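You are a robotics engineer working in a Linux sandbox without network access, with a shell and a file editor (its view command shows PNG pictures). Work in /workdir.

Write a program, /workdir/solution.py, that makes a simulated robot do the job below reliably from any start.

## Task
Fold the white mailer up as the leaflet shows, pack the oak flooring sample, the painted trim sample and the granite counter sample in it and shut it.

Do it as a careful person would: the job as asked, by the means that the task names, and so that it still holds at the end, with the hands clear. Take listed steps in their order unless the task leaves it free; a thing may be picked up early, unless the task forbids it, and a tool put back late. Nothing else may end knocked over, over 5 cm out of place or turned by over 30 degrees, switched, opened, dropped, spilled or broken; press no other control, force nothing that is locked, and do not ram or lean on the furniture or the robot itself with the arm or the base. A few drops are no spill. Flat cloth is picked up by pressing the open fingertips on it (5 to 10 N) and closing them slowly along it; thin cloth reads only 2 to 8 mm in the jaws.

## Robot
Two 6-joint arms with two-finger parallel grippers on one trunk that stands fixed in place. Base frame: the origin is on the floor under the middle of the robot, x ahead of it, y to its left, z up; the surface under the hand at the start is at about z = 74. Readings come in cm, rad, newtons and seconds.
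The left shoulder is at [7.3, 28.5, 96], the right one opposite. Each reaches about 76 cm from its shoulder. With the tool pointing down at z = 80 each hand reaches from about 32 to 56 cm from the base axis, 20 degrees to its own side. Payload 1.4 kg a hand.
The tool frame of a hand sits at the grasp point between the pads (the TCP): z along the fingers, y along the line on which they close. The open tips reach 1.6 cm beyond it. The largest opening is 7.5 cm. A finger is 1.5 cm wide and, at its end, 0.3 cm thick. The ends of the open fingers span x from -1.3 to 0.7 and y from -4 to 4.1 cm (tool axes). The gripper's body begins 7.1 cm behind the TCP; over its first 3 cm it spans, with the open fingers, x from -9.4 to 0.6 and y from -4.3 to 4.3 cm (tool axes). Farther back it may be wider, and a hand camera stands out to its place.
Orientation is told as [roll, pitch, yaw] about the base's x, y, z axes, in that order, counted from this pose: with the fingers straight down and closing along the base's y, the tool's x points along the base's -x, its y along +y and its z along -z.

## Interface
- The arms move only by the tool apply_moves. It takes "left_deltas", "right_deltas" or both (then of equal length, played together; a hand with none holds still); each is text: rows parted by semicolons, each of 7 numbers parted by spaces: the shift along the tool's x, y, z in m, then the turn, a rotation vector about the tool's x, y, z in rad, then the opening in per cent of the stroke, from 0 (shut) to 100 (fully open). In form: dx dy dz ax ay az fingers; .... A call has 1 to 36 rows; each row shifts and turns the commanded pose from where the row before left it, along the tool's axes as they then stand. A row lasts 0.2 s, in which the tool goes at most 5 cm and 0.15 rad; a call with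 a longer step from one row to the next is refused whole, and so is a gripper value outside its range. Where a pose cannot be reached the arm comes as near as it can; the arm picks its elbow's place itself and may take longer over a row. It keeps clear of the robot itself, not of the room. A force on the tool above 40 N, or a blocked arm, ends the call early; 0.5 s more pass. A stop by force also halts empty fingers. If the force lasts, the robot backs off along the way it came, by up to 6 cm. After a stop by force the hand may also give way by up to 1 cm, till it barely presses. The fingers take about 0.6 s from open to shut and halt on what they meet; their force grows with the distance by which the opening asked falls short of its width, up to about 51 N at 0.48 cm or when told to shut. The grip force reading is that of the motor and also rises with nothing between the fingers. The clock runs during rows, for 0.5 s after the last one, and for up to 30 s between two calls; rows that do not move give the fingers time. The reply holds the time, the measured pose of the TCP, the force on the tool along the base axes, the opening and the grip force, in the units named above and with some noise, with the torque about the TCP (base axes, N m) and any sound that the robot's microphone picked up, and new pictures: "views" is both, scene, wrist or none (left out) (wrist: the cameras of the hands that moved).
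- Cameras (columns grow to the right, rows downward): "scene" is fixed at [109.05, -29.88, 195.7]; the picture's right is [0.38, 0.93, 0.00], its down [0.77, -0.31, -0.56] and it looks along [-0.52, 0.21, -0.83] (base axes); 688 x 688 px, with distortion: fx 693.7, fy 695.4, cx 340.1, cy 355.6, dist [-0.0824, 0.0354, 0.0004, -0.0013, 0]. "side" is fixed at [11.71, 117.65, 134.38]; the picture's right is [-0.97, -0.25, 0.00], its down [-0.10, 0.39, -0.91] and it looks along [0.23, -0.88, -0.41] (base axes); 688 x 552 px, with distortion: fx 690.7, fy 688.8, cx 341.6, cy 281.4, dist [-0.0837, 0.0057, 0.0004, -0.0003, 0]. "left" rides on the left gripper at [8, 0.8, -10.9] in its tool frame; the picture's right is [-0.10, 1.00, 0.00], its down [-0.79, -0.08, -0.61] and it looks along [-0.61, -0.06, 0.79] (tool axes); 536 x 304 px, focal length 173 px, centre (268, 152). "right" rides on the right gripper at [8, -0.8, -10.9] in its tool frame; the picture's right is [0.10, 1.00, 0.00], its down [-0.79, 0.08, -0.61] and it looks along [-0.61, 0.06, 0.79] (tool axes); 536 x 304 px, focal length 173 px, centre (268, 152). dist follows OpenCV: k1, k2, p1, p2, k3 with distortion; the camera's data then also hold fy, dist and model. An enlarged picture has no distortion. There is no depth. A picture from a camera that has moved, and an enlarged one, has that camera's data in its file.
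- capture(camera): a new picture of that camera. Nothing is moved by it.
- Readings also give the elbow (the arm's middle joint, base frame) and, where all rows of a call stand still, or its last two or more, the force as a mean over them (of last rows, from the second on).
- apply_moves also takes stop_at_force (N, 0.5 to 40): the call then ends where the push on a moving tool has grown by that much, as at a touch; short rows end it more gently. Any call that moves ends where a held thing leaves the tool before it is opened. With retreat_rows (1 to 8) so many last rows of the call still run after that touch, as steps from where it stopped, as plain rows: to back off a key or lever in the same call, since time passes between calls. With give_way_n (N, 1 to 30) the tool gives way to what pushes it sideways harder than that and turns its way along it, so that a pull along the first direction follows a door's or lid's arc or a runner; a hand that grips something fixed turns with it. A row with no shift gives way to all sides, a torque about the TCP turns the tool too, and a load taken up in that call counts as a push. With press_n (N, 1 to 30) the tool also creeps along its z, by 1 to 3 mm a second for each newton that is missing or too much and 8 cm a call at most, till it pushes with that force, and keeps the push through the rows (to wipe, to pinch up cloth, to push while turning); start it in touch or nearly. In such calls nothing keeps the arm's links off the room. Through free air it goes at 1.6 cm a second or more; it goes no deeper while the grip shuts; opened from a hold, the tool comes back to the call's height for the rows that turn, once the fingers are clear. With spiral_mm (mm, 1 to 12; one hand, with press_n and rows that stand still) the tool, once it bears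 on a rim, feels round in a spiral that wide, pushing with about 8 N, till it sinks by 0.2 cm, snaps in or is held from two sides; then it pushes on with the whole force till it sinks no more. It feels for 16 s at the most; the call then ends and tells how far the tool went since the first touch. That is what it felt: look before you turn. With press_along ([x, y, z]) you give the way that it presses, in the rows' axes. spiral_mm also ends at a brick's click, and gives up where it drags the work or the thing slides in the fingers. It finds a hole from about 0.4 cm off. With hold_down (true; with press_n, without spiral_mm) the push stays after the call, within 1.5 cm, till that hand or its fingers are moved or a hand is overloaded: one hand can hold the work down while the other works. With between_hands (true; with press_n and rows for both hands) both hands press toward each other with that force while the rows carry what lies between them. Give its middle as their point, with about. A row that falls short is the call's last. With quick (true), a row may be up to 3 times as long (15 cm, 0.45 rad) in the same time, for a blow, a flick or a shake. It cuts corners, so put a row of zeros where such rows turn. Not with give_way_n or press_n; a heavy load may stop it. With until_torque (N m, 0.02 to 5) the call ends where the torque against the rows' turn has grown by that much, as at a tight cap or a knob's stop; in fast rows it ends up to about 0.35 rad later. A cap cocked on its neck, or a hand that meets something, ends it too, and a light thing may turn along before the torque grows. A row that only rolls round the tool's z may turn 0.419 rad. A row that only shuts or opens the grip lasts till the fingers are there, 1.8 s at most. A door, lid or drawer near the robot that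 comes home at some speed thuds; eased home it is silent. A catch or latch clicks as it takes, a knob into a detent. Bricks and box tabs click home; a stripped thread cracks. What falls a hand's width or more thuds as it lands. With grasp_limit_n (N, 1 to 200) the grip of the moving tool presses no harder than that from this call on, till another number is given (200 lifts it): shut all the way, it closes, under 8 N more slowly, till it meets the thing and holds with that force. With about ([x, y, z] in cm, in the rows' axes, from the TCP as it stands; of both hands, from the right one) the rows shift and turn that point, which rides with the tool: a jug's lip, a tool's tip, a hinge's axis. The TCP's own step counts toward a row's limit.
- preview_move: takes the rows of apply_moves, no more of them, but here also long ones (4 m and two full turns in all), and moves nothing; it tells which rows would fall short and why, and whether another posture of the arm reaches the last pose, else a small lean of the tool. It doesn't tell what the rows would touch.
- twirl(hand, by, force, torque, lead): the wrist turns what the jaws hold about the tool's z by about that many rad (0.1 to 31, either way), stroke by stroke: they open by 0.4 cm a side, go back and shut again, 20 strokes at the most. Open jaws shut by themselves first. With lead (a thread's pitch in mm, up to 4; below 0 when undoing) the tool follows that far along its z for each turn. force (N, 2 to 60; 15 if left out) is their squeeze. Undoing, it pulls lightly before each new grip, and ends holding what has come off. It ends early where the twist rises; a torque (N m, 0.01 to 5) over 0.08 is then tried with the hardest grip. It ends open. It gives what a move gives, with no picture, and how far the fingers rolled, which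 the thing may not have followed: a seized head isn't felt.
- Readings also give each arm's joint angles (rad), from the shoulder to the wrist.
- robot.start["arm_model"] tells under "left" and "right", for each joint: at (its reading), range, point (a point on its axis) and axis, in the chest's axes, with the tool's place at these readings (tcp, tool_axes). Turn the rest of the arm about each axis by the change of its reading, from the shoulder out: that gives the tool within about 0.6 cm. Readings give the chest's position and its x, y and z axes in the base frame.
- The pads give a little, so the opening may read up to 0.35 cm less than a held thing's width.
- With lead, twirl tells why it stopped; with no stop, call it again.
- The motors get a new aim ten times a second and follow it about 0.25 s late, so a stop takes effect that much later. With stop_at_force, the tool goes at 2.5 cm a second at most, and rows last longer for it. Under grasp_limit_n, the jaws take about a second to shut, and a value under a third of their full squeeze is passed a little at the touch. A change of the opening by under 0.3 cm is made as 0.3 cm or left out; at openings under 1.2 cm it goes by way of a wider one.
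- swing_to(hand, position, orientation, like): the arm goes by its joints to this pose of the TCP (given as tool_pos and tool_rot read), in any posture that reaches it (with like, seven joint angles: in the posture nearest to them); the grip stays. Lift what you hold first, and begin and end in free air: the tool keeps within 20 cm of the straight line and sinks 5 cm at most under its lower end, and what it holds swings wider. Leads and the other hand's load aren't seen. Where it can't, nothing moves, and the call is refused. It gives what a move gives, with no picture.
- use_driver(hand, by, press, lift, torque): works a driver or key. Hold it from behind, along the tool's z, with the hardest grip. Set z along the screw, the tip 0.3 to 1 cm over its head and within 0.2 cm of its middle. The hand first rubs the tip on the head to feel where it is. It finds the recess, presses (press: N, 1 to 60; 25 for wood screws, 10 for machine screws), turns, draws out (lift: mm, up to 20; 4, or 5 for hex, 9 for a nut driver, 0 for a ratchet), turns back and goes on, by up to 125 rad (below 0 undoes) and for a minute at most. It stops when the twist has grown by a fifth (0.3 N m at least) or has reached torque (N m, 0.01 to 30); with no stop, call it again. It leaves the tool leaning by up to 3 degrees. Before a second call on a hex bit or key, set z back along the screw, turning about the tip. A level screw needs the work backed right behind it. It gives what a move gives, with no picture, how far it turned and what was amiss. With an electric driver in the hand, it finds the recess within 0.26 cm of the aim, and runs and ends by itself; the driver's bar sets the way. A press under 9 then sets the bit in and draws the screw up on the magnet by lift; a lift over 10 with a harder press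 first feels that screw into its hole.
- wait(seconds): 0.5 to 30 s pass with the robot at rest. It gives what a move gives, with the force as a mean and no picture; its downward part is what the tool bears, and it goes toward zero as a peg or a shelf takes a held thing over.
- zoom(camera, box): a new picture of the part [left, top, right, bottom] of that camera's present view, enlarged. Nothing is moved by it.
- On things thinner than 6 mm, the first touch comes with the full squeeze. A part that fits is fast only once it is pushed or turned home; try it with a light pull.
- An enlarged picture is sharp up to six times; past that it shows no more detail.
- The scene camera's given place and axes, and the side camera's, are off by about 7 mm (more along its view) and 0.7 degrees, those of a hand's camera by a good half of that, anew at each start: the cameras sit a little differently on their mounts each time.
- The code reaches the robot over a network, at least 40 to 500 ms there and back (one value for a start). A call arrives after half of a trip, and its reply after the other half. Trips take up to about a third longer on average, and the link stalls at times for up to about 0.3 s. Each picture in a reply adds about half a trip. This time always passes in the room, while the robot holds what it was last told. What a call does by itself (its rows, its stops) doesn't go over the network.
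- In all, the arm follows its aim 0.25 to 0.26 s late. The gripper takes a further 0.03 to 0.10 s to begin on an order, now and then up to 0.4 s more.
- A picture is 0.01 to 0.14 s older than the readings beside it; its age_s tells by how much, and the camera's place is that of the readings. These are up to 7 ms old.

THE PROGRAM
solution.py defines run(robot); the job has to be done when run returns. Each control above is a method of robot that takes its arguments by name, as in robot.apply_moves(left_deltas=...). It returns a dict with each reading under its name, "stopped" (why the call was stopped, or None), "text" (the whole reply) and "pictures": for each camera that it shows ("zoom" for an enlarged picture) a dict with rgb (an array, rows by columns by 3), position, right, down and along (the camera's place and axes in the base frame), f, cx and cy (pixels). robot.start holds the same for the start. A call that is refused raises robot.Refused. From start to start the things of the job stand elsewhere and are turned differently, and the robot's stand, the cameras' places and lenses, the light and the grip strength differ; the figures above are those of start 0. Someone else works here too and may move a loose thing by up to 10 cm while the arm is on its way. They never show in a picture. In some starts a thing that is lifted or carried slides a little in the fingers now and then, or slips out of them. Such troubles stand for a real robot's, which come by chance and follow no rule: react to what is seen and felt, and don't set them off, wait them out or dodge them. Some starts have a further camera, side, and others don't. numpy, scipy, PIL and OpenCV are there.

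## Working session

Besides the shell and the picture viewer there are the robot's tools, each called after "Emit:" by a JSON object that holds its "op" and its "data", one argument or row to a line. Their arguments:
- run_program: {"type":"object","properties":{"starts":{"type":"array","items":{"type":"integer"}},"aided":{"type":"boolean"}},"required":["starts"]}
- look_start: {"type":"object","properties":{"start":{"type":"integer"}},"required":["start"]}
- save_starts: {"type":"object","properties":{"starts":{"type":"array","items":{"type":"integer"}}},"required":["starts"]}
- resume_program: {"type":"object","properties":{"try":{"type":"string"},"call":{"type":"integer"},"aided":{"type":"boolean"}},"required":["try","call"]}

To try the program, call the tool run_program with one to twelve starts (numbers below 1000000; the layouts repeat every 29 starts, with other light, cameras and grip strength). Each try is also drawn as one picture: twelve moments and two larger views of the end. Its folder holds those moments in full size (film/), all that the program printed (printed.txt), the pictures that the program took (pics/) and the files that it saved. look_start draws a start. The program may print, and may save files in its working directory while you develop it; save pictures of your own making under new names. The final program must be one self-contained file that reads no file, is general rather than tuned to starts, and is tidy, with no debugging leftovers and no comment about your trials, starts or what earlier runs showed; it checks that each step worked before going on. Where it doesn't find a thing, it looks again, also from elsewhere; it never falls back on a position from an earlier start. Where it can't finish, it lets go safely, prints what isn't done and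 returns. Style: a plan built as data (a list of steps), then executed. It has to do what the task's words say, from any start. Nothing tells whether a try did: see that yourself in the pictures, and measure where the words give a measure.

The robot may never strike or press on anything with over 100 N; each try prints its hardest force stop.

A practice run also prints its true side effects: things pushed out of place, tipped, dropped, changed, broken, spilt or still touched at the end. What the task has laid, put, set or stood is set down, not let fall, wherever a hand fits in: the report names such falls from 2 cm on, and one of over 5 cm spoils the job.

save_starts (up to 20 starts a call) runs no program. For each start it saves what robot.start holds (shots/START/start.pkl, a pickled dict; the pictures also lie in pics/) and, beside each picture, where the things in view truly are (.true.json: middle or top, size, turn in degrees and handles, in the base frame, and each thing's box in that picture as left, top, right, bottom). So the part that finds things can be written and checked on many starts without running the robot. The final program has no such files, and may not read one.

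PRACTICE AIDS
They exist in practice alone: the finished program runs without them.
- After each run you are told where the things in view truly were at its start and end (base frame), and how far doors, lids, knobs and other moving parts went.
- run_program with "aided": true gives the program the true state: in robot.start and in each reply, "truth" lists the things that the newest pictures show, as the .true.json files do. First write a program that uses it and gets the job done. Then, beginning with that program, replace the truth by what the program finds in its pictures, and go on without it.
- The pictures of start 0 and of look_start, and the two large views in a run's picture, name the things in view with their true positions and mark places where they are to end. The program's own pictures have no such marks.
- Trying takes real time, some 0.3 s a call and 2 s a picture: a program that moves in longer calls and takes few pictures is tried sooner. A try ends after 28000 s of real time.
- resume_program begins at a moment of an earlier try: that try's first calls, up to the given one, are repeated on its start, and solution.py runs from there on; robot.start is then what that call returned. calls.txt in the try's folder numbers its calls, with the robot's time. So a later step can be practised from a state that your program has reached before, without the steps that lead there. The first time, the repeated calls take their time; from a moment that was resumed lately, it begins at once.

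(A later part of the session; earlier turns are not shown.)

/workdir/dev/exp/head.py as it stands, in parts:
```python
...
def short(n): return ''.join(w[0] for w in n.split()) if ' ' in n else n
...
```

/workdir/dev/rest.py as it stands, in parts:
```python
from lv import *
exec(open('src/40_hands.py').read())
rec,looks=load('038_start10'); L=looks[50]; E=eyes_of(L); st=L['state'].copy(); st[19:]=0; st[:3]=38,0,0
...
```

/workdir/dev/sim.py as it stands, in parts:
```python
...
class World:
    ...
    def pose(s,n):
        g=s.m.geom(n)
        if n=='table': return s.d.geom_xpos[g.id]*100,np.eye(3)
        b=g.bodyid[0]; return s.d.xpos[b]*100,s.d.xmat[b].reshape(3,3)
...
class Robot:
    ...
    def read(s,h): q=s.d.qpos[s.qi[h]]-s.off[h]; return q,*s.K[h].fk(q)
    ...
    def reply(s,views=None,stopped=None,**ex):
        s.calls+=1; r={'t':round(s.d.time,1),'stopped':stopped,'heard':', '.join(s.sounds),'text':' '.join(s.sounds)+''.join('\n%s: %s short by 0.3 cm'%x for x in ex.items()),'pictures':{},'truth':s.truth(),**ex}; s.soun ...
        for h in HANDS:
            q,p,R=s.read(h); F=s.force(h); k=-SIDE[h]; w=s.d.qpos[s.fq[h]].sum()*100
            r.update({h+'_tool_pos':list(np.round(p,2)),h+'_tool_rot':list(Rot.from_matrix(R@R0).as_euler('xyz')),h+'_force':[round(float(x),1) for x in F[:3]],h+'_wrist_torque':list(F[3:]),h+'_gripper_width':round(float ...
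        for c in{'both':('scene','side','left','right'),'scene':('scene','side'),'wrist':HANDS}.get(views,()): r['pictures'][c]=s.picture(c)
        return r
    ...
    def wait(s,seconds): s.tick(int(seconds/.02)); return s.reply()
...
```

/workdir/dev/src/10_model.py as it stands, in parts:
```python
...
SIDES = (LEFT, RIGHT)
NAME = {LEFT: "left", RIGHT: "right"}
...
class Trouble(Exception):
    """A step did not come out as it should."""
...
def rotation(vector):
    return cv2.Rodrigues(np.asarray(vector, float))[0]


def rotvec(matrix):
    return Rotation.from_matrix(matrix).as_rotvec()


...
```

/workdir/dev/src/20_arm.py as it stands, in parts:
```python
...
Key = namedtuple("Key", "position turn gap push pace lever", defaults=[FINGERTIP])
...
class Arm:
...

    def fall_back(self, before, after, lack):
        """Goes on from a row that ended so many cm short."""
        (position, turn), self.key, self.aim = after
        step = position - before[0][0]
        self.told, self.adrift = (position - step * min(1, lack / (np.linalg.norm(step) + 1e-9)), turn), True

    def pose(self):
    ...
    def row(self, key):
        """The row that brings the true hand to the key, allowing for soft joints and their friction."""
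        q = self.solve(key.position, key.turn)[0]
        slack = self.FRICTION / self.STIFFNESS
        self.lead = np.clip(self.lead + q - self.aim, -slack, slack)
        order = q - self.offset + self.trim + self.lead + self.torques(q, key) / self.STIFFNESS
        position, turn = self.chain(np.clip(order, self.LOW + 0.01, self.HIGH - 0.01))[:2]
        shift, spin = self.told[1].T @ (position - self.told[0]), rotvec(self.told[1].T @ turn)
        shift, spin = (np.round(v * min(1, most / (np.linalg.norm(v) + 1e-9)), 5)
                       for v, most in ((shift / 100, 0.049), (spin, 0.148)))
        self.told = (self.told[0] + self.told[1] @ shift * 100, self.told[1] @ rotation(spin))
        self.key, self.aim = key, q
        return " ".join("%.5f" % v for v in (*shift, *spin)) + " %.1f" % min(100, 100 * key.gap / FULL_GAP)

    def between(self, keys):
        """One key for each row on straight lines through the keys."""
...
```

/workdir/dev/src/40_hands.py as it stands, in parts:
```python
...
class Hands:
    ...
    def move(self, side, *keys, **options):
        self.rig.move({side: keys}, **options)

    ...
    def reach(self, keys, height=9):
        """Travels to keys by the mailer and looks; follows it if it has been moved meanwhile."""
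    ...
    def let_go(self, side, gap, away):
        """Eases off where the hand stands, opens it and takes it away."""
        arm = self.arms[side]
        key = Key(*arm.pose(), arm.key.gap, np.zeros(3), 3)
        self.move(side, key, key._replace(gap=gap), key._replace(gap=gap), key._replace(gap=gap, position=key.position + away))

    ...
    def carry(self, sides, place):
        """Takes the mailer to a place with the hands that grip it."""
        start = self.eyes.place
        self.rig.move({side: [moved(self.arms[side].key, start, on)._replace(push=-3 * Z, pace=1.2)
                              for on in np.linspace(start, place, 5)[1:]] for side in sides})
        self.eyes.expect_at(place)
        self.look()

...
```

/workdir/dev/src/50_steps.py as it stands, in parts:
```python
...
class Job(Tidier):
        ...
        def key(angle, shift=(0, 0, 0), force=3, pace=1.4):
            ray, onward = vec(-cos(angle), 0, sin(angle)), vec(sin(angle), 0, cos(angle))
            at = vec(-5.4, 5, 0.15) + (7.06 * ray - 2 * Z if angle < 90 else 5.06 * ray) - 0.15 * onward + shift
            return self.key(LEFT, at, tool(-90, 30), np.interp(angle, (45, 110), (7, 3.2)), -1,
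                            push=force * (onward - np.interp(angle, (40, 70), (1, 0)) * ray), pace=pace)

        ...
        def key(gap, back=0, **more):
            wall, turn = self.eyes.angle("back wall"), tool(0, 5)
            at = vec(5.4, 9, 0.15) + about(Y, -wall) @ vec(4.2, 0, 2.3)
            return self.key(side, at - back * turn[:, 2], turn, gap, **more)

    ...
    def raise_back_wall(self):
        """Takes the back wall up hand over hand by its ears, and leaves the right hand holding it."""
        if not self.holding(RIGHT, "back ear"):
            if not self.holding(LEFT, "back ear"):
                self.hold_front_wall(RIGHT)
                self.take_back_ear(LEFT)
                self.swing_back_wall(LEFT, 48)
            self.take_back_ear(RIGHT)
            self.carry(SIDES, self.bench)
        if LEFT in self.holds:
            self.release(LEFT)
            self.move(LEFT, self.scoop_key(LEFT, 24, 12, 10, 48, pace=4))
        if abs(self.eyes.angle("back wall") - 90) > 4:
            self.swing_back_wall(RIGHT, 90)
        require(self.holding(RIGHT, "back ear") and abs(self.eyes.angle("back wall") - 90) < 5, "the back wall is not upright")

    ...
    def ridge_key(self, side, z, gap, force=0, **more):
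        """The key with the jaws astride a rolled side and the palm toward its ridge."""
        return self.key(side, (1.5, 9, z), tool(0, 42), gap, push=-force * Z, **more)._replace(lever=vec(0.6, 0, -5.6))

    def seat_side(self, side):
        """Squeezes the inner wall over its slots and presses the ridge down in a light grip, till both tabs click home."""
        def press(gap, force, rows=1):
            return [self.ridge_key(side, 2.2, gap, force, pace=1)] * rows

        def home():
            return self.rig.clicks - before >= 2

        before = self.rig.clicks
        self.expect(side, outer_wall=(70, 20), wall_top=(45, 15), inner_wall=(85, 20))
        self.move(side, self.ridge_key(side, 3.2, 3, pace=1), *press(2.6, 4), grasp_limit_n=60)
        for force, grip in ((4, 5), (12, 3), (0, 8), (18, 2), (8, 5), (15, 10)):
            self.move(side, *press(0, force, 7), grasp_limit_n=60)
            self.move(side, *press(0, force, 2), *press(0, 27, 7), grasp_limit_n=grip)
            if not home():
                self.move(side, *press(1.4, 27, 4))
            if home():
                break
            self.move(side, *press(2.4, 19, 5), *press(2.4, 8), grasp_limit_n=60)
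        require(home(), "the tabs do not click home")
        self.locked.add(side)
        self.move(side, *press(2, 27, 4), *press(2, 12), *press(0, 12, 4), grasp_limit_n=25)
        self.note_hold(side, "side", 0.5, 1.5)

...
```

View /workdir/pics/m.png

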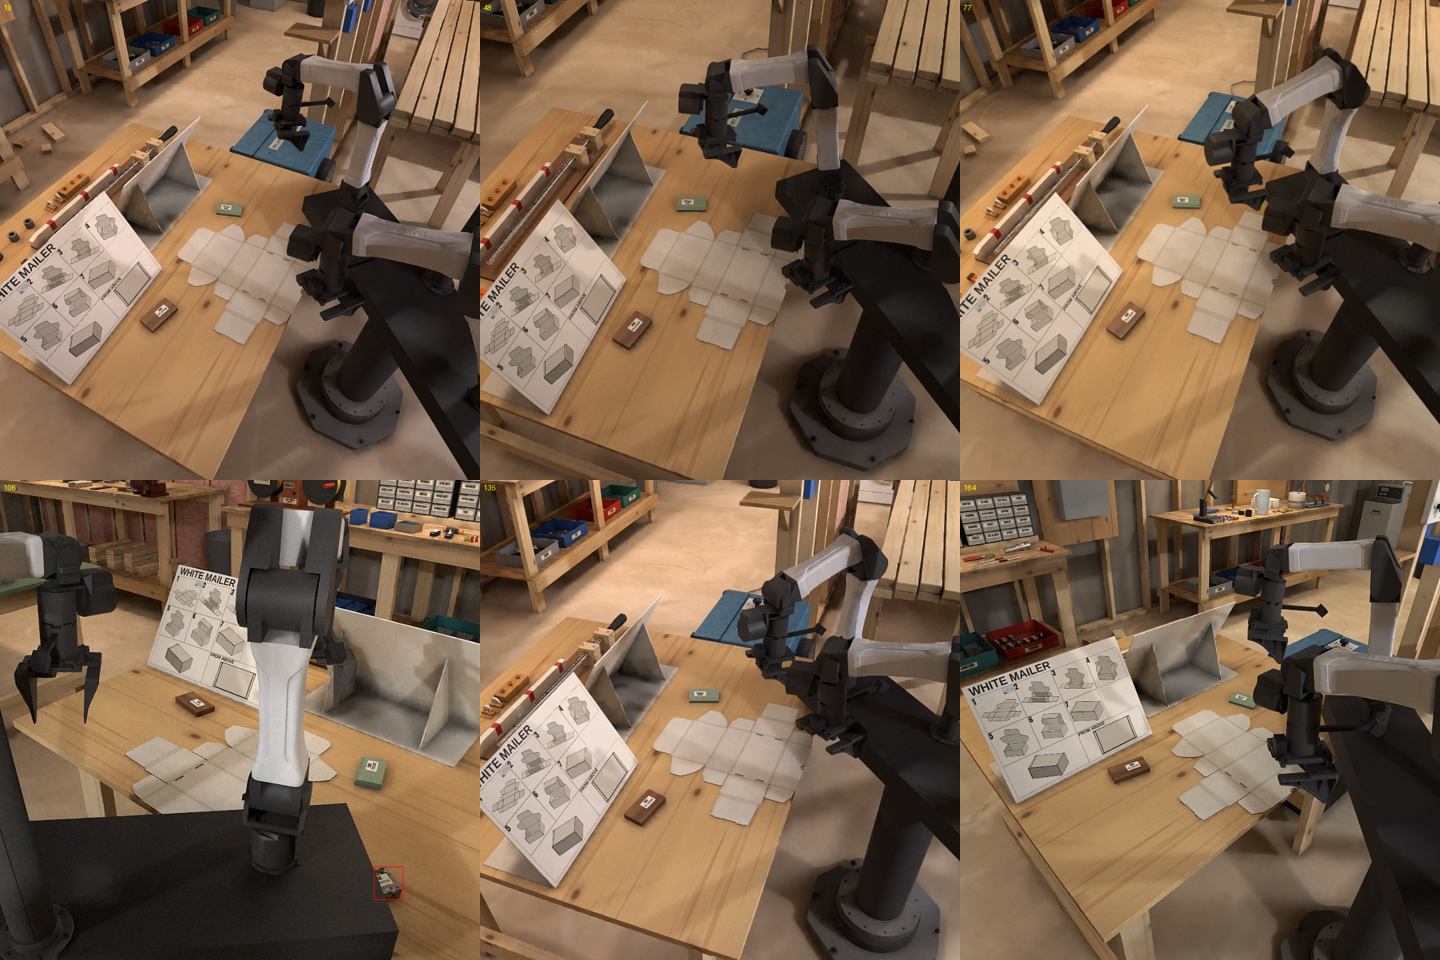

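```bash
cd /workdir/dev; python3 - <<'EOF'
import re
def sub(f,a,b,n=1):
    s=open(f).read(); assert s.count(a)==n,(f,a,s.count(a)); open(f,'w').write(s.replace(a,b))
sub('src/20_arm.py','''    def fall_back(self, before, after, lack):
        """Goes on from a row that ended so many cm short."""
        (position, turn), self.key, self.aim = after
        step = position - before[0][0]
        self.told, self.adrift = (position - step * min(1, lack / (np.linalg.norm(step) + 1e-9)), turn), True
''','''    def fall_back(self, before, after, lack):
        """Goes on from a row that ended short by so many cm and rad."""
        (position, turn), self.key, self.aim = after
        shift, spin = (capped(back, most) for back, most in zip((before[0][0] - position, rotvec(turn.T @ before[0][1])), lack))
        self.told, self.adrift = (position + shift, turn @ rotation(spin)), True
''')
sub('src/20_arm.py','''        shift, spin = (np.round(v * min(1, most / (np.linalg.norm(v) + 1e-9)), 5)
                       for v, most in ((shift / 100, 0.049), (spin, 0.148)))
''','''        shift, spin = np.round(capped(shift / 100, 0.049), 5), np.round(capped(spin, 0.148), 5)
''')
sub('src/20_arm.py','''            short = re.findall(r"(left|right) hand out of reach.*?row (\\d+).*?short by ([\\d.]+) cm", reply["text"])
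            if short:
                row = min(int(number) for _, number, _ in short)
                for side in rows:
                    lack = sum(float(cm) for name, _, cm in short if name == NAME[side])
                    self.arms[side].fall_back(trail[side][row - 1], trail[side][row], lack)
                raise Trouble("the %s hand fell short" % short[0][0])
''','''            short = re.findall(r"(left|right) hand out of reach.*?row (\\d+).*?short by ([\\d.]+) cm and ([\\d.]+) rad", reply["text"])
            if short:
                row, lacks = min(int(found[1]) for found in short), {name: (float(cm), float(rad)) for name, _, cm, rad in short}
                for side in rows:
                    self.arms[side].fall_back(trail[side][row - 1], trail[side][row], lacks.get(NAME[side], (0, 0)))
                raise Trouble("the %s hand fell short" % short[0][0])

    def allows(self, side, *keys):
        """Whether an arm can be told these keys; a hard push takes its order far beyond where the hand stands."""
        arm = copy(self.arms[side])
        rows = ";".join(map(arm.row, arm.between(keys)))
        return "fall short" not in self.robot.preview_move(**{arm.name + "_deltas": rows})["text"]
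''')
sub('src/40_hands.py','''        key = Key(*arm.pose(), arm.key.gap, np.zeros(3), 3)
        self.move(side, key, key._replace''','''        key = Key(*arm.pose(), arm.key.gap, np.zeros(3), 3, arm.key.lever)
        self.move(side, key, key._replace''')
sub('src/50_steps.py','''        self.move(side, self.ridge_key(side, 3.2, 3, pace=1), *press(2.6, 4), grasp_limit_n=60)
''','''        self.move(side, self.ridge_key(side, 3.2, 3, pace=1), *press(2.6, 4), grasp_limit_n=60)
        hardest = next((force for force in (27, 25, 23, 21) if self.rig.allows(side, *press(0, force + 1))), 19)
''')
sub('src/50_steps.py','*press(0, 27, 7)','*press(0, hardest, 7)')
sub('src/50_steps.py','*press(1.4, 27, 4)','*press(1.4, hardest, 4)')
sub('src/50_steps.py','*press(2, 27, 4)','*press(2, hardest, 4)')
sub('src/50_steps.py','self.carry(SIDES, self.bench)','self.carry(SIDES, self.bench + 1.5 * X)')
EOF
sed -n 1,50p src/10_model.py; cat ft.py; sed -n 195,240p sim.py
```

```text
"""Folds the white mailer, packs the three samples in it and shuts it.

Lengths are in cm, forces in N. The mailer's frame has its origin on the table under the middle
of its floor, X toward the lid and Y to the left. Moves are written for the left side and
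mirrored for the right one.
"""
import re
from collections import namedtuple

import cv2
import numpy as np
from scipy.spatial.transform import Rotation

X, Y, Z = np.eye(3)
LEFT, RIGHT = 1, -1
SIDES = (LEFT, RIGHT)
NAME = {LEFT: "left", RIGHT: "right"}
TABLE = 74.0
CARD = 0.3


class Trouble(Exception):
    """A step did not come out as it should."""


def require(condition, otherwise):
    if not condition:
        raise Trouble(otherwise)


def sided(side, name):
    """A panel's full name: the side's own where there is one on each side."""
    return name if name in PANELS else NAME[side] + " " + name


def vec(*parts):
    return np.array(parts, float)


def unit(v):
    return v / np.linalg.norm(v)


def cos(degrees):
    return np.cos(np.radians(degrees))


def sin(degrees):
    return np.sin(np.radians(degrees))

"""re-runs the sample finder on recorded looks"""
from lv import *
E2=[];miss=0
for d in sorted(glob.glob('/workdir/runs/%s*'%sys.argv[1])):
    run=d.split('/')[-1]; rec,looks=load(run); T={}
    for i,L in enumerate(looks):
        if not L['tag'].startswith(('find_sample','survey')): continue
        for _,_,r in rec[:L['call']+1]:
            for t in r.get('truth') or []:
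                if 'sample' in t['name']: T[t['name']]=vec(*t['centre'],t['yaw'])
        lines=open(d+'/log.txt').read().split('\n'); k=[n for n,l in enumerate(lines) if l.startswith('  L%d '%i)][0]
        if 'find ' not in lines[k+1] or L['tag'].startswith('survey'): continue
        name=[n for n in SAMPLES if n[:5] in lines[k+1]][0]
        E=eyes_of(L); E.state=L['state']; E.samples={n:p[[0,1,3]] for n,p in T.items() if abs(p[2]-74.8)<.3}
        if name not in E.samples: continue
        tr=E.samples[name].copy(); ok=E.find_again(name,13); e=E.samples[name]-tr
        E2.append(e)
        if not ok or np.abs(e*(1,1,.25)).max()>1.4: print(run,i,name[:5],ok,e,'|',lines[k+1][-26:])
print(len(E2),np.std(E2,0))
    def reply(s,views=None,stopped=None,**ex):
        s.calls+=1; r={'t':round(s.d.time,1),'stopped':stopped,'heard':', '.join(s.sounds),'text':' '.join(s.sounds)+''.join('\n%s: %s short by 0.3 cm'%x for x in ex.items()),'pictures':{},'truth':s.truth(),**ex}; s.sounds=[]
        for h in HANDS:
            q,p,R=s.read(h); F=s.force(h); k=-SIDE[h]; w=s.d.qpos[s.fq[h]].sum()*100
            r.update({h+'_tool_pos':list(np.round(p,2)),h+'_tool_rot':list(Rot.from_matrix(R@R0).as_euler('xyz')),h+'_force':[round(float(x),1) for x in F[:3]],h+'_wrist_torque':list(F[3:]),h+'_gripper_width':round(float(w),2),h+'_gripper_force':float(abs(s.d.qfrc_applied[s.fv[h][0]])),h+'_joint angles':[k*q[0],q[1],0,q[2],q[3],k*q[4]+np.pi/2,k*q[5]]})
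        for c in{'both':('scene','side','left','right'),'scene':('scene','side'),'wrist':HANDS}.get(views,()): r['pictures'][c]=s.picture(c)
        return r
    def apply_moves(s,left_deltas=None,right_deltas=None,views=None,stop_at_force=None,grasp_limit_n=None,quick=False):
        rows={h:np.array([r.split() for r in t.split(';')],float) for h,t in(('left',left_deltas),('right',right_deltas)) if t}; n=len(next(iter(rows.values()))); k=3 if quick else 1
        for h,r in rows.items():
            if len(r)!=n or n>36 or np.linalg.norm(r[:,:3],axis=1).max()>.0501*k or np.linalg.norm(r[:,3:6],axis=1).max()>.1501*k or r[:,6].min()<0 or r[:,6].max()>100: raise Refused('bad rows')
            if grasp_limit_n: s.lim[h]=min(35,grasp_limit_n)
        s.tick(12); ex={}; stopped=None; F0={h:s.force(h)[:3] for h in rows}
        for i in range(n):
            a={h:s.cmd[h] for h in rows}; N=10
            if stop_at_force: N=max(10,int(max(np.linalg.norm(r[i,:3]) for r in rows.values())*100/2.5/.02))
            for j in range(1,N+1):
                for h,r in rows.items():
                    p,R=a[h]; p=p+R@r[i,:3]*100*j/N; R=R@rv(r[i,3:6]*j/N); q,mg=s.K[h].ik(p,R); s.cmd[h]=(p,R); s.g[h]=r[i,6]*.075
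                    if mg<0: ex[h+' hand out of reach, approached as far as the arm can']='row %d q %s margin %.2f'%(i+1,np.round(q,2),mg); q=np.clip(q,s.K[h].lo,s.K[h].hi)
                    s.aim[h]=q
                s.tick()
                if j%5==0:
                    for h in rows:
                        F=s.force(h)[:3]; u=a[h][1]@rows[h][i,:3]; u=u/(np.linalg.norm(u)+1e-9)
                        if np.linalg.norm(F)>46 or (stop_at_force and -(F-F0[h])@u>stop_at_force): stopped='force %s %.0f'%(h,np.linalg.norm(F))
                    if stopped: break
            for k,v in s.touching().items():
                if v>s.hits.get(k,0): s.hits[k]=v; s.when[k]=round(s.d.time)
            for k,g in (s.gap(tuple(rows)) if os.environ.get('GAP','1')=='1' else {}).items():
                if g[1] and g[0]<s.near.get(k,(99,))[0]: s.near[k]=(*g,round(s.d.time,1))
            if ex: break
            if stopped:
                for h in rows: s.cmd[h]=s.read(h)[1:]; s.aim[h]=s.read(h)[0]
                break
            if all(np.abs(r[i,:6]).max()<1e-7 for r in rows.values()):
                for _ in range(40):
                    if all(abs(s.g[h]-s.gs[h])<.01 for h in rows): break
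                    s.tick()
        for h in rows:
            if any(k.startswith(h) for k in ex): s.cmd[h]=s.K[h].fk(s.aim[h])
        s.tick(25); return s.reply(views,stopped,**ex)
    def wait(s,seconds): s.tick(int(seconds/.02)); return s.reply()
    def capture(s,camera): s.tick(10); r={k:v for k,v in s.reply().items() if not k.startswith(HANDS)}; r['pictures'][camera]=s.picture(camera); return r
    def zoom(s,camera,box): s.tick(10); r={k:v for k,v in s.reply().items() if not k.startswith(HANDS)}; r['pictures']['zoom']=s.picture(camera,box); return r
    def sheet(s,views=((-60,25),),cols=4,size=420,span=44,film=None,at=(0,0,6),out='/workdir/pics/m.png'):
```

```bash
cd /workdir/dev; grep -hE "out of reach" ../runs/*/log.txt ../runs/*/printed.txt | grep -v TROUBLE | grep -oE "\(row.*" | sed -E 's/[0-9]+(\.[0-9]+)?/N/g' | cut -c1-110 | sort | uniq -c | sort -rn | head; python3 - <<'EOF'
def sub(f,a,b,n=1):
    s=open(f).read(); assert s.count(a)==n,(f,a,s.count(a)); open(f,'w').write(s.replace(a,b))
sub('src/10_model.py','from collections import namedtuple\n','from collections import namedtuple\nfrom copy import copy\n')
sub('src/10_model.py','''def cos(degrees):''','''def capped(v, most):
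    return v * min(1, most / (np.linalg.norm(v) + 1e-9))


def cos(degrees):''')
sub('sim.py',"'\\n%s: %s short by 0.3 cm'","'\\n%s: %s short by 0.3 cm and 0.0 rad'")
sub('sim.py',"    def wait(s,seconds):","    def preview_move(s,**k): return {'text':'every row is in reach'}\n    def wait(s,seconds):")
EOF
cat lv.py; sed -n 50,130p src/10_model.py
```

```text
     27 (row N: the arm would meet the robot's body; short by N cm and N rad)
     27 (row N: the arm would meet the other arm; short by N cm and N rad)
      4 (row N: the arm would meet the robot's body; short by N cm and N rad)|stops so far: N, the hardest at N N
      3 (row N: the arm would meet the robot's body; short by N cm and N rad)|stops so far: N, the hardest at N N|stop
      3 (row N: the arm would meet the robot's body; short by N cm and N rad)"}
      3 (row N: joint N at its end (N is at the shoulder); short by N cm and N rad)
      2 (row N: the arm would meet the other arm; short by N cm and N rad)|the left forearm leant on something, up to 
      2 (row N: the arm would meet the other arm; short by N cm and N rad)|stops so far: N, the hardest at N N
      2 (row N: the arm can't take that pose from this posture; short by N cm and N rad)|stops so far: N, the hardest 
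      1 (row N: the arm would meet the robot's body; short by N cm and N rad)|stops so far: N|stopped in row N (left h
"""lv.py RUN L# [L#...] : draws recorded looks"""
from vlib import *
def load(run): return pickle.load(open('/workdir/runs/%s/rec.pkl'%run,'rb'))
class Stub:
    def __init__(s,**k): s.__dict__.update(k)
def eyes_of(L):
    E=Eyes.__new__(Eyes); E.state,E.covariance=L['prior'][0].copy(),L['prior'][1].copy(); arms={}
    for s,(q,g) in L['arms'].items(): a=Arm.__new__(Arm); a.side,a.base,a.joints,a.gap=s,vec(6,30*s,96),q,g; a.key=Key(0,0,0 if 4.8<g<5.5 else g,0,0); arms[s]=a
    E.rig=Stub(arms=arms); E.views=[View(dict(rgb=cv2.imdecode(j,1),f=f,cx=c[0],cy=c[1]),p,ax,part,err) for j,f,c,p,ax,part,err in L['views']]; E.hide_arms(); return E
def truth_at(rec,n):
    A={}; P=None
    for _,_,r in rec[:n+1]:
        for t in r.get('truth') or []:
            m=t['name']
            if m=='white mailer': P=vec(*t['centre'][:2],wrapped(t['yaw']+90))
            elif 'now' in t and m.startswith('white mailer'): A[m[13:].replace('lid wing','wing').replace('tuck flap','tuck')]=t['now']
    return P,vec(*[A.get(c,0) for c in CREASES])
if __name__=='__main__':
    ims=[]; run=None
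    for a in sys.argv[1:]:
        if '_' in a: run=a; rec,looks=load(run); continue
        L=looks[int(a)]; ims+=draw(eyes_of(L).views,L['state'],run[4:]+' L'+a)
    sheet(ims)
    return np.cos(np.radians(degrees))


def sin(degrees):
    return np.sin(np.radians(degrees))


def cross(a, b):
    return np.array([a[1] * b[2] - a[2] * b[1], a[2] * b[0] - a[0] * b[2], a[0] * b[1] - a[1] * b[0]])


def rotation(vector):
    return cv2.Rodrigues(np.asarray(vector, float))[0]


def rotvec(matrix):
    return Rotation.from_matrix(matrix).as_rotvec()


def about(axis, degrees):
    return rotation(np.radians(degrees) * axis)


def wrapped(degrees, period=360):
    return (degrees + period / 2) % period - period / 2


# ---------------------------------------------------------------- the blank

Panel = namedtuple("Panel", "parent hinge axis outline")


def cut_blank():
    """The flat blank's panels, parents first; a positive angle about `axis` folds a panel up."""
    def both_halves(half):
        return half + [(x, -y) for x, y in half[::-1]]

    panels = {
        "floor": (None, (0, 0), Z, both_halves([(-5.4, 9.33), (5.4, 9.33)])),
        "front wall": ("floor", (-5.4, 0), Y,
                       both_halves([(-11.3, 0.4), (-11.7, 0.9), (-12.46, 1.15), (-12.46, 9), (-5.4, 9)])),
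        "back wall": ("floor", (5.4, 0), -Y, both_halves([(5.4, 9), (12.46, 9)])),
        "lid": ("back wall", (12.46, 0), -Y, both_halves([(12.46, 8.2), (22.85, 8.2)])),
        "tuck": ("lid", (22.85, 0), -Y,
                 both_halves([(22.85, 7.65), (27.5, 7.65), (28.45, 7.4), (29.15, 6.7), (29.4, 5.75)])),
    }
    ear = [(5.75, 9), (12.2, 9), (12.15, 11.5), (10.7, 13.85), (6.1, 13.85), (5.75, 13.5)]
    wing = [(12.85, 8.2), (22.3, 8.2), (20.2, 14.25), (17.3, 14.2), (15.5, 13), (14, 11.5), (13, 9.5)]
    inner = [(5.15, 17.11), (4.85, 23.8), (3.7, 23.8), (3.6, 24.15), (2, 24.15), (1.9, 23.8)]
    for side in SIDES:
        own = NAME[side] + " "
        for name, parent, outline in (
                ("front ear", "front wall", [(-x, y) for x, y in ear]),
                ("back ear", "back wall", ear),
                ("outer wall", "floor", [(-5.55, 9.33), (5.55, 9.33), (5.55, 16.43), (-5.55, 16.43)]),
                ("wall top", own + "outer wall", [(-5.2, 16.43), (5.2, 16.43), (5.2, 17.11), (-5.2, 17.11)]),
                ("inner wall", own + "wall top", inner + [(-x, y) for x, y in inner[::-1]]),
                ("wing", "lid", wing)):
            panels[own + name] = (parent, (0, side * outline[0][1]), side * X, [(x, side * y) for x, y in outline])
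    return {name: Panel(parent, vec(*hinge, CARD / 2), axis, np.array([(x, y, CARD / 2) for x, y in outline]))
            for name, (parent, hinge, axis, outline) in panels.items()}


PANELS = cut_blank()
PARTS = list(PANELS)
CREASES = PARTS[1:]
SLOTS = [np.array([(along * x, side * y, CARD / 2) for x, y in ((1.72, 8.33), (4, 8.33), (4, 8.78), (1.72, 8.78))])
         for along in SIDES for side in SIDES]


def panel_frames(place, angles):
    """The turns and shifts that take each panel from the flat blank to the base, given the creases' angles."""
    frames = {"floor": (about(Z, place[2]), vec(*place[:2], TABLE))}
    for name, angle in zip(CREASES, angles):
        panel = PANELS[name]
        turn, (parent_turn, parent_shift) = about(panel.axis, angle), frames[panel.parent]
        frames[name] = (parent_turn @ turn, parent_turn @ (panel.hinge - turn @ panel.hinge) + parent_shift)
    return [np.array(column) for column in zip(*frames.values())]
```

```bash
cd /workdir/dev; cat src/25_view.py
```

```text
# ---------------------------------------------------------------- fitting the blank to pictures

# A state holds the mailer's place, its creases' angles, the errors of each arm's joint readings (degrees)
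# and those of the fixed camera's axes (degrees) and place.
PLACE, ANGLES = slice(0, 3), slice(3, 19)
ERRORS = {LEFT: slice(19, 25), RIGHT: slice(25, 31), "scene": slice(31, 37)}
ENTRY = {name: ANGLES.start + number for number, name in enumerate(CREASES)}
STATE_SIZE = 37


def blank_labels():
    """A map of the flat blank, 20 cells to the cm, that holds each panel's number (255 beside it)."""
    labels = np.full((1200, 1200), 255, np.uint8)
    for number, panel in enumerate(PANELS.values()):
        cv2.fillPoly(labels, [np.int32(np.round(panel.outline[:, :2] * 20 + 600))], number)
    return labels


def label_at(points):
    cells = np.clip(np.round(points[..., :2] * 20 + 600), 0, 1199).astype(int)
    return LABELS[cells[..., 1], cells[..., 0]]


def lineage(name):
    return [] if name is None else [name] + lineage(PANELS[name].parent)


def rim_marks():
    """Points along the panels' rims: place, outward direction, panel and whether they lie on its crease."""
    marks = []
    rims = [(number, panel.outline, 1) for number, panel in enumerate(PANELS.values())] + [(0, slot, -1) for slot in SLOTS]
    for number, outline, sense in rims:
        sense *= np.sign(cv2.contourArea(np.float32(outline[:, :2]), True))
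        for start, end in zip(outline, np.roll(outline, -1, 0)):
            out, count = sense * cross(unit(end - start), Z), max(1, round(np.linalg.norm(end - start) / 0.7))
            for point in start + np.outer((np.arange(count) + 0.5) / count, end - start):
                beside = label_at(point + 0.12 * out)
                if beside in (255, number) or PARTS[beside] == PANELS[PARTS[number]].parent:
                    marks.append((point, out, number, beside < number))
    return [np.array(column) for column in zip(*marks)]


LABELS = blank_labels()
MARK_POINT, MARK_OUT, MARK_PANEL, MARK_CREASE = rim_marks()
MOVED_BY = np.array([[True] * 3 + [crease in lineage(name) for crease in CREASES] for name in PARTS])
HINGES, HINGE_AXES = (np.array([getattr(panel, part) for panel in PANELS.values()]) for part in ("hinge", "axis"))


def apply(turns, vectors):
    return np.einsum("nij,nj->ni", turns, vectors)


def screws(points, axes):
    """The spin and the shift of the origin for one degree about each axis through its point."""
    return np.radians(np.hstack([axes, np.cross(points, axes)]))


def corners(*spans):
    return np.array(np.meshgrid(*spans)).reshape(3, -1).T


def arm_solids(arm, joints):
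    """Clouds of points whose hulls cover an arm: those that its own camera sees, and the others."""
    position, turn, points, axes = arm.chain(joints)
    finger = np.vstack([corners((-0.6, 0.55), (0, 0.3), 1.6), corners((-9.4, 0.6), (0, 2.1), -4.5)]) + arm.gap / 2 * Y
    hand = [finger, finger * (1, -1, 1), corners((-9.4, 0.6), (-4.3, 4.3), (-7.8, -4.5)), corners((-9.4, -1.5), (-3, 3), (-20, -7.8))]
    load = [corners((-5.5, 5.5), (-2.8, 2.8), (-2.5, 5))] * arm.loaded
    mast = [corners((-2, 9), (-0.9, 0.9), (-12.7, -11.7)), corners((7.3, 10.2), (-2, 2), (-13.2, -10.3))]
    joints = [*points[:5], points[4] - 4.5 * axes[4]]
    links = [np.vstack([end + corners(*[(-3.2, 3.2)] * 3) for end in ends]) for ends in zip(joints, joints[1:])]
    return [position + part @ turn.T for part in hand + load], [position + part @ turn.T for part in mast] + links


CELL = 0.5
GRID = np.dstack([*np.meshgrid(np.arange(0, 100, CELL), np.arange(-75, 75, CELL), indexing="ij"), np.full((200, 300), TABLE)])
Sight = namedtuple("Sight", "marks pixels depths normals steps slopes")
Sight.__doc__ = "The marks in view: their pixels and depths, the edges' normals, the pixels in a step and the steps per unit of the state."


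class View:
    """An undistorted picture and its camera, whose place is corrected by one part of the state."""

    def __init__(self, picture, position, axes, part, errors):
        self.rgb, self.f, self.centre = picture["rgb"], picture["f"], vec(picture["cx"], picture["cy"])
        self.position, self.axes, self.part, self.errors = position, axes, part, errors
        red, green, blue = cv2.split(np.log(cv2.GaussianBlur(np.float32(self.rgb), (0, 0), 0.7) + 12))
        self.features = np.dstack([blue - red, blue])
        self.colours = np.dstack([blue - red, green - 0.6 * red - 0.4 * blue, green])
        self.open_depth = np.pad(np.full(np.subtract(self.rgb.shape[:2], 2), 400, np.float32), 1)

    def camera(self, state):
        spin, shift = np.split(state[self.part] @ self.errors, 2)
        return self.position + cross(spin, self.position) + shift, rotation(spin) @ self.axes

    def project(self, points, state):
        """The points' pixels and depths."""
        position, axes = self.camera(state)
        local = (points - position) @ axes
        return local[..., :2] / np.maximum(local[..., 2:], 0.5) * self.f + self.centre, local[..., 2]

    def hide(self, solids, state, margin):
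        """Leaves out what lies behind the solids."""
        for solid in solids:
            pixels, depths = self.project(solid, state)
            if depths.max() > 1:
                hull, covered = cv2.convexHull(np.int32(pixels)), np.zeros(self.open_depth.shape, np.uint8)
                cv2.fillConvexPoly(covered, hull, 1)
                cv2.polylines(covered, [hull], True, 1, int(min(40, 5 + 2 * margin * self.f / np.abs(depths).mean())))
                np.minimum(self.open_depth, depths.min() - 1.5, out=self.open_depth, where=covered > 0)

    def sample(self, image, pixels, blend=cv2.INTER_LINEAR):
        """The image's values at a table of pixels; zero beside it."""
        if not pixels.size:
            return np.zeros(pixels.shape[:2] + image.shape[2:])
        return cv2.remap(image, np.float32(pixels), None, blend)

    def shows(self, pixels, depths):
        return (depths > 2) & (depths < self.sample(self.open_depth, pixels, cv2.INTER_NEAREST))

    def table(self, state, height):
        """The table's cells at a height: their blueness, greenness and brightness beside the wood's, and their weights."""
        pixels, depths = self.project(GRID + height * Z, state)
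        colours, shown = self.sample(self.colours, pixels), self.shows(pixels, depths)
        near = colours[shown & (np.abs(GRID[..., 0] - 47) < 25) & (np.abs(GRID[..., 1]) < 55)]
        if len(near) < 500:
            return colours, np.zeros(shown.shape)
        near = near[near[:, 2] > np.median(near[:, 2]) - 0.5]
        wood = np.median(near[near[:, 0] < np.percentile(near[:, 0], 25) + 0.15], 0)
        distances = np.linalg.norm(GRID - self.position, axis=2)
        return colours - wood, shown * np.minimum(8, self.f / distances * (self.position[2] - TABLE) / distances)

    def sight(self, state, chosen):
        """Works out where the chosen marks should show, on the card's face toward the camera."""
        turns, shifts = panel_frames(state[PLACE], state[ANGLES])
        position, axes = self.camera(state)
        bends = np.r_[0, state[ANGLES]][MARK_PANEL] * MARK_CREASE
        marks = np.flatnonzero(chosen & (~MARK_CREASE | (np.abs(bends) > 25)))
        panels, eyes = MARK_PANEL[marks], np.einsum("nji,nj->ni", turns, position - shifts)
        face = np.sign(eyes[panels, 2:] - CARD / 2) * CARD / 2
        flat = MARK_POINT[marks] + face * (Z - MARK_OUT[marks] * np.clip(bends[marks, None] / 90, -1, 1))
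        points, outs = apply(turns[panels], flat) + shifts[panels], apply(turns[panels], MARK_OUT[marks])
        pixels, depths = self.project(points, state)

        local = np.einsum("nji,nmj->nmi", turns, points - shifts[:, None])
        drop = eyes[:, None, 2] - local[..., 2]
        share = (eyes[:, None, 2] - CARD / 2) / np.where(drop == 0, 1e-9, drop)
        pierced = label_at(eyes[:, None] + share[..., None] * (local - eyes[:, None])) == np.arange(len(PARTS))[:, None]
        covered = (pierced & (share > 0) & ((1 - share) * depths > 0.4)).any(0)

        across = np.cross(points - position, np.cross(turns[panels, :, 2], outs))
        across *= np.sign(np.sum(across * outs, 1, keepdims=True))
        length = np.linalg.norm(across @ axes[:, :2], axis=1, keepdims=True) + 1e-9
        steps = np.maximum(1, 0.09 * self.f / np.maximum(depths, 1))
        pull = across / length * (self.f / np.maximum(depths, 1) / steps)[:, None]
        wrench = np.hstack([np.cross(points, pull), pull])
        motions = screws(apply(turns, HINGES) + shifts, apply(turns, HINGE_AXES))
        slopes = np.zeros((len(marks), STATE_SIZE))
        slopes[:, :ANGLES.stop] = np.hstack([pull[:, :2], wrench @ motions.T]) * MOVED_BY[panels]
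        slopes[:, self.part] = -wrench @ self.errors.T
        shown = ~covered & (length[:, 0] > 0.25 * depths) & self.shows(pixels[None], depths)[0]
        return Sight(*(part[shown] for part in (marks, pixels, depths, across @ axes[:, :2] / length, steps, slopes)))

    def edges(self, sight, span):
        """How much each step along the marks' normals, out to the span, looks like the card's rim (0 to 1)."""
        normals = (sight.normals * sight.steps[:, None])[:, None]
        line = sight.pixels[:, None] + np.arange(-span - 1, span + 2)[:, None] * normals
        one, two = (self.sample(self.features, line + way * normals[..., ::-1] * (1, -1)) for way in (1.5, -1.5))
        drop, skew = (one + two)[:, :-2] / 2 - (one + two)[:, 2:] / 2, np.abs(one - two)[:, 1:-1]
        rise = np.where(MARK_CREASE[sight.marks, None, None], (0.7, 1), (0, 0.5))
        strength = np.maximum(0, np.maximum(drop, -rise * drop) - 0.8 * skew) @ (1.5, 1)
        clear = self.shows(line, sight.depths[:, None])
        return np.tanh(strength / 0.4) * (clear[:, :-2] & clear[:, 2:])


def peaks(edges):
    """The steps of each row's strongest edges, and their strengths."""
    before, here, after = edges[:, :-2], edges[:, 1:-1], edges[:, 2:]
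    strengths = here * ((here > before) & (here >= after))
    steps = np.arange(here.shape[1]) - here.shape[1] // 2 + (after - before) / np.maximum(1e-3, 4 * here - 2 * (before + after))
    best = np.argsort(-strengths, axis=1)[:, :5]
    return np.take_along_axis(steps, best, 1), np.take_along_axis(strengths, best, 1)


CLUTTER, TRUST = 0.12, 0.3
DICE = np.random.default_rng(0).normal(size=(40, STATE_SIZE)) * np.linspace(0, 1.6, 40)[:, None]


def refine(views, state, mean, covariance, chosen, tries=1):
    """Moves the state to where the marks best meet the pictures' edges; gives it with its new covariance.

    With several tries, starts scattered like the covariance are each drawn to edges ever nearer, and the best one wins.
    """
    sights = [view.sight(state, chosen) for view in views]
    found = [peaks(view.edges(sight, 36 if tries > 1 else 10)) for view, sight in zip(views, sights)]
    slopes, steps, strengths = (np.vstack(part) for part in ([sight.slopes for sight in sights], *zip(*found)))
    prior, spread = np.linalg.inv(covariance), np.sum(slopes @ covariance * slopes, 1)
    shifts = DICE[:tries] @ np.linalg.cholesky(covariance).T
    for haze in (0.2, 0.1, 0.04, 0.015, 0.005, 0, 0) if tries > 1 else (0.01, 0, 0):
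        blur = 1.2 + np.minimum(haze * spread, 60)
        misses = steps - (shifts @ slopes.T)[..., None]
        fits = strengths * np.exp(-misses ** 2 / (2 * blur[:, None]))
        weights = TRUST * fits / ((CLUTTER + fits.sum(2)) * blur)[..., None]
        information = prior + (slopes.T * weights.sum(2)[:, None]) @ slopes
        wanted = np.sum(weights * steps, 2) @ slopes + prior @ (mean - state)
        shifts = np.linalg.solve(information, wanted[..., None])[..., 0]
    strays = state + shifts - mean
    best = np.argmax(TRUST * np.log(CLUTTER + fits.sum(2)).sum(1) - np.sum(strays @ prior * strays, 1) / 2)
    return state + shifts[best], np.linalg.inv(information[best])


def support(views, state, chosen):
    """The chosen marks in view, and how well each is met by an edge (0 to 1)."""
    sights = [view.sight(state, chosen) for view in views]
    return (np.concatenate([sight.marks for sight in sights]),
            np.concatenate([(view.edges(sight, 2) * (0.5, 0.9, 1, 0.9, 0.5)).max(1) for view, sight in zip(views, sights)]))


def merit(met):
    return TRUST * np.log((CLUTTER + met) / 0.3).sum()


def scan(views, state, crease, spread, chosen):
    """The state with one crease at the angle that the pictures bear out best; a wall's top shares the inner wall's bend."""
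    way = np.mean([np.eye(STATE_SIZE)[ENTRY[name]] for name in (crease, crease.replace("inner wall", "wall top"))], 0)
    return state + way * max(np.arange(-3.2 * spread, 3.2 * spread, 3.5),
                             key=lambda change: merit(support(views, state + change * way, chosen)[1]) - (change / spread) ** 2 / 2)
```

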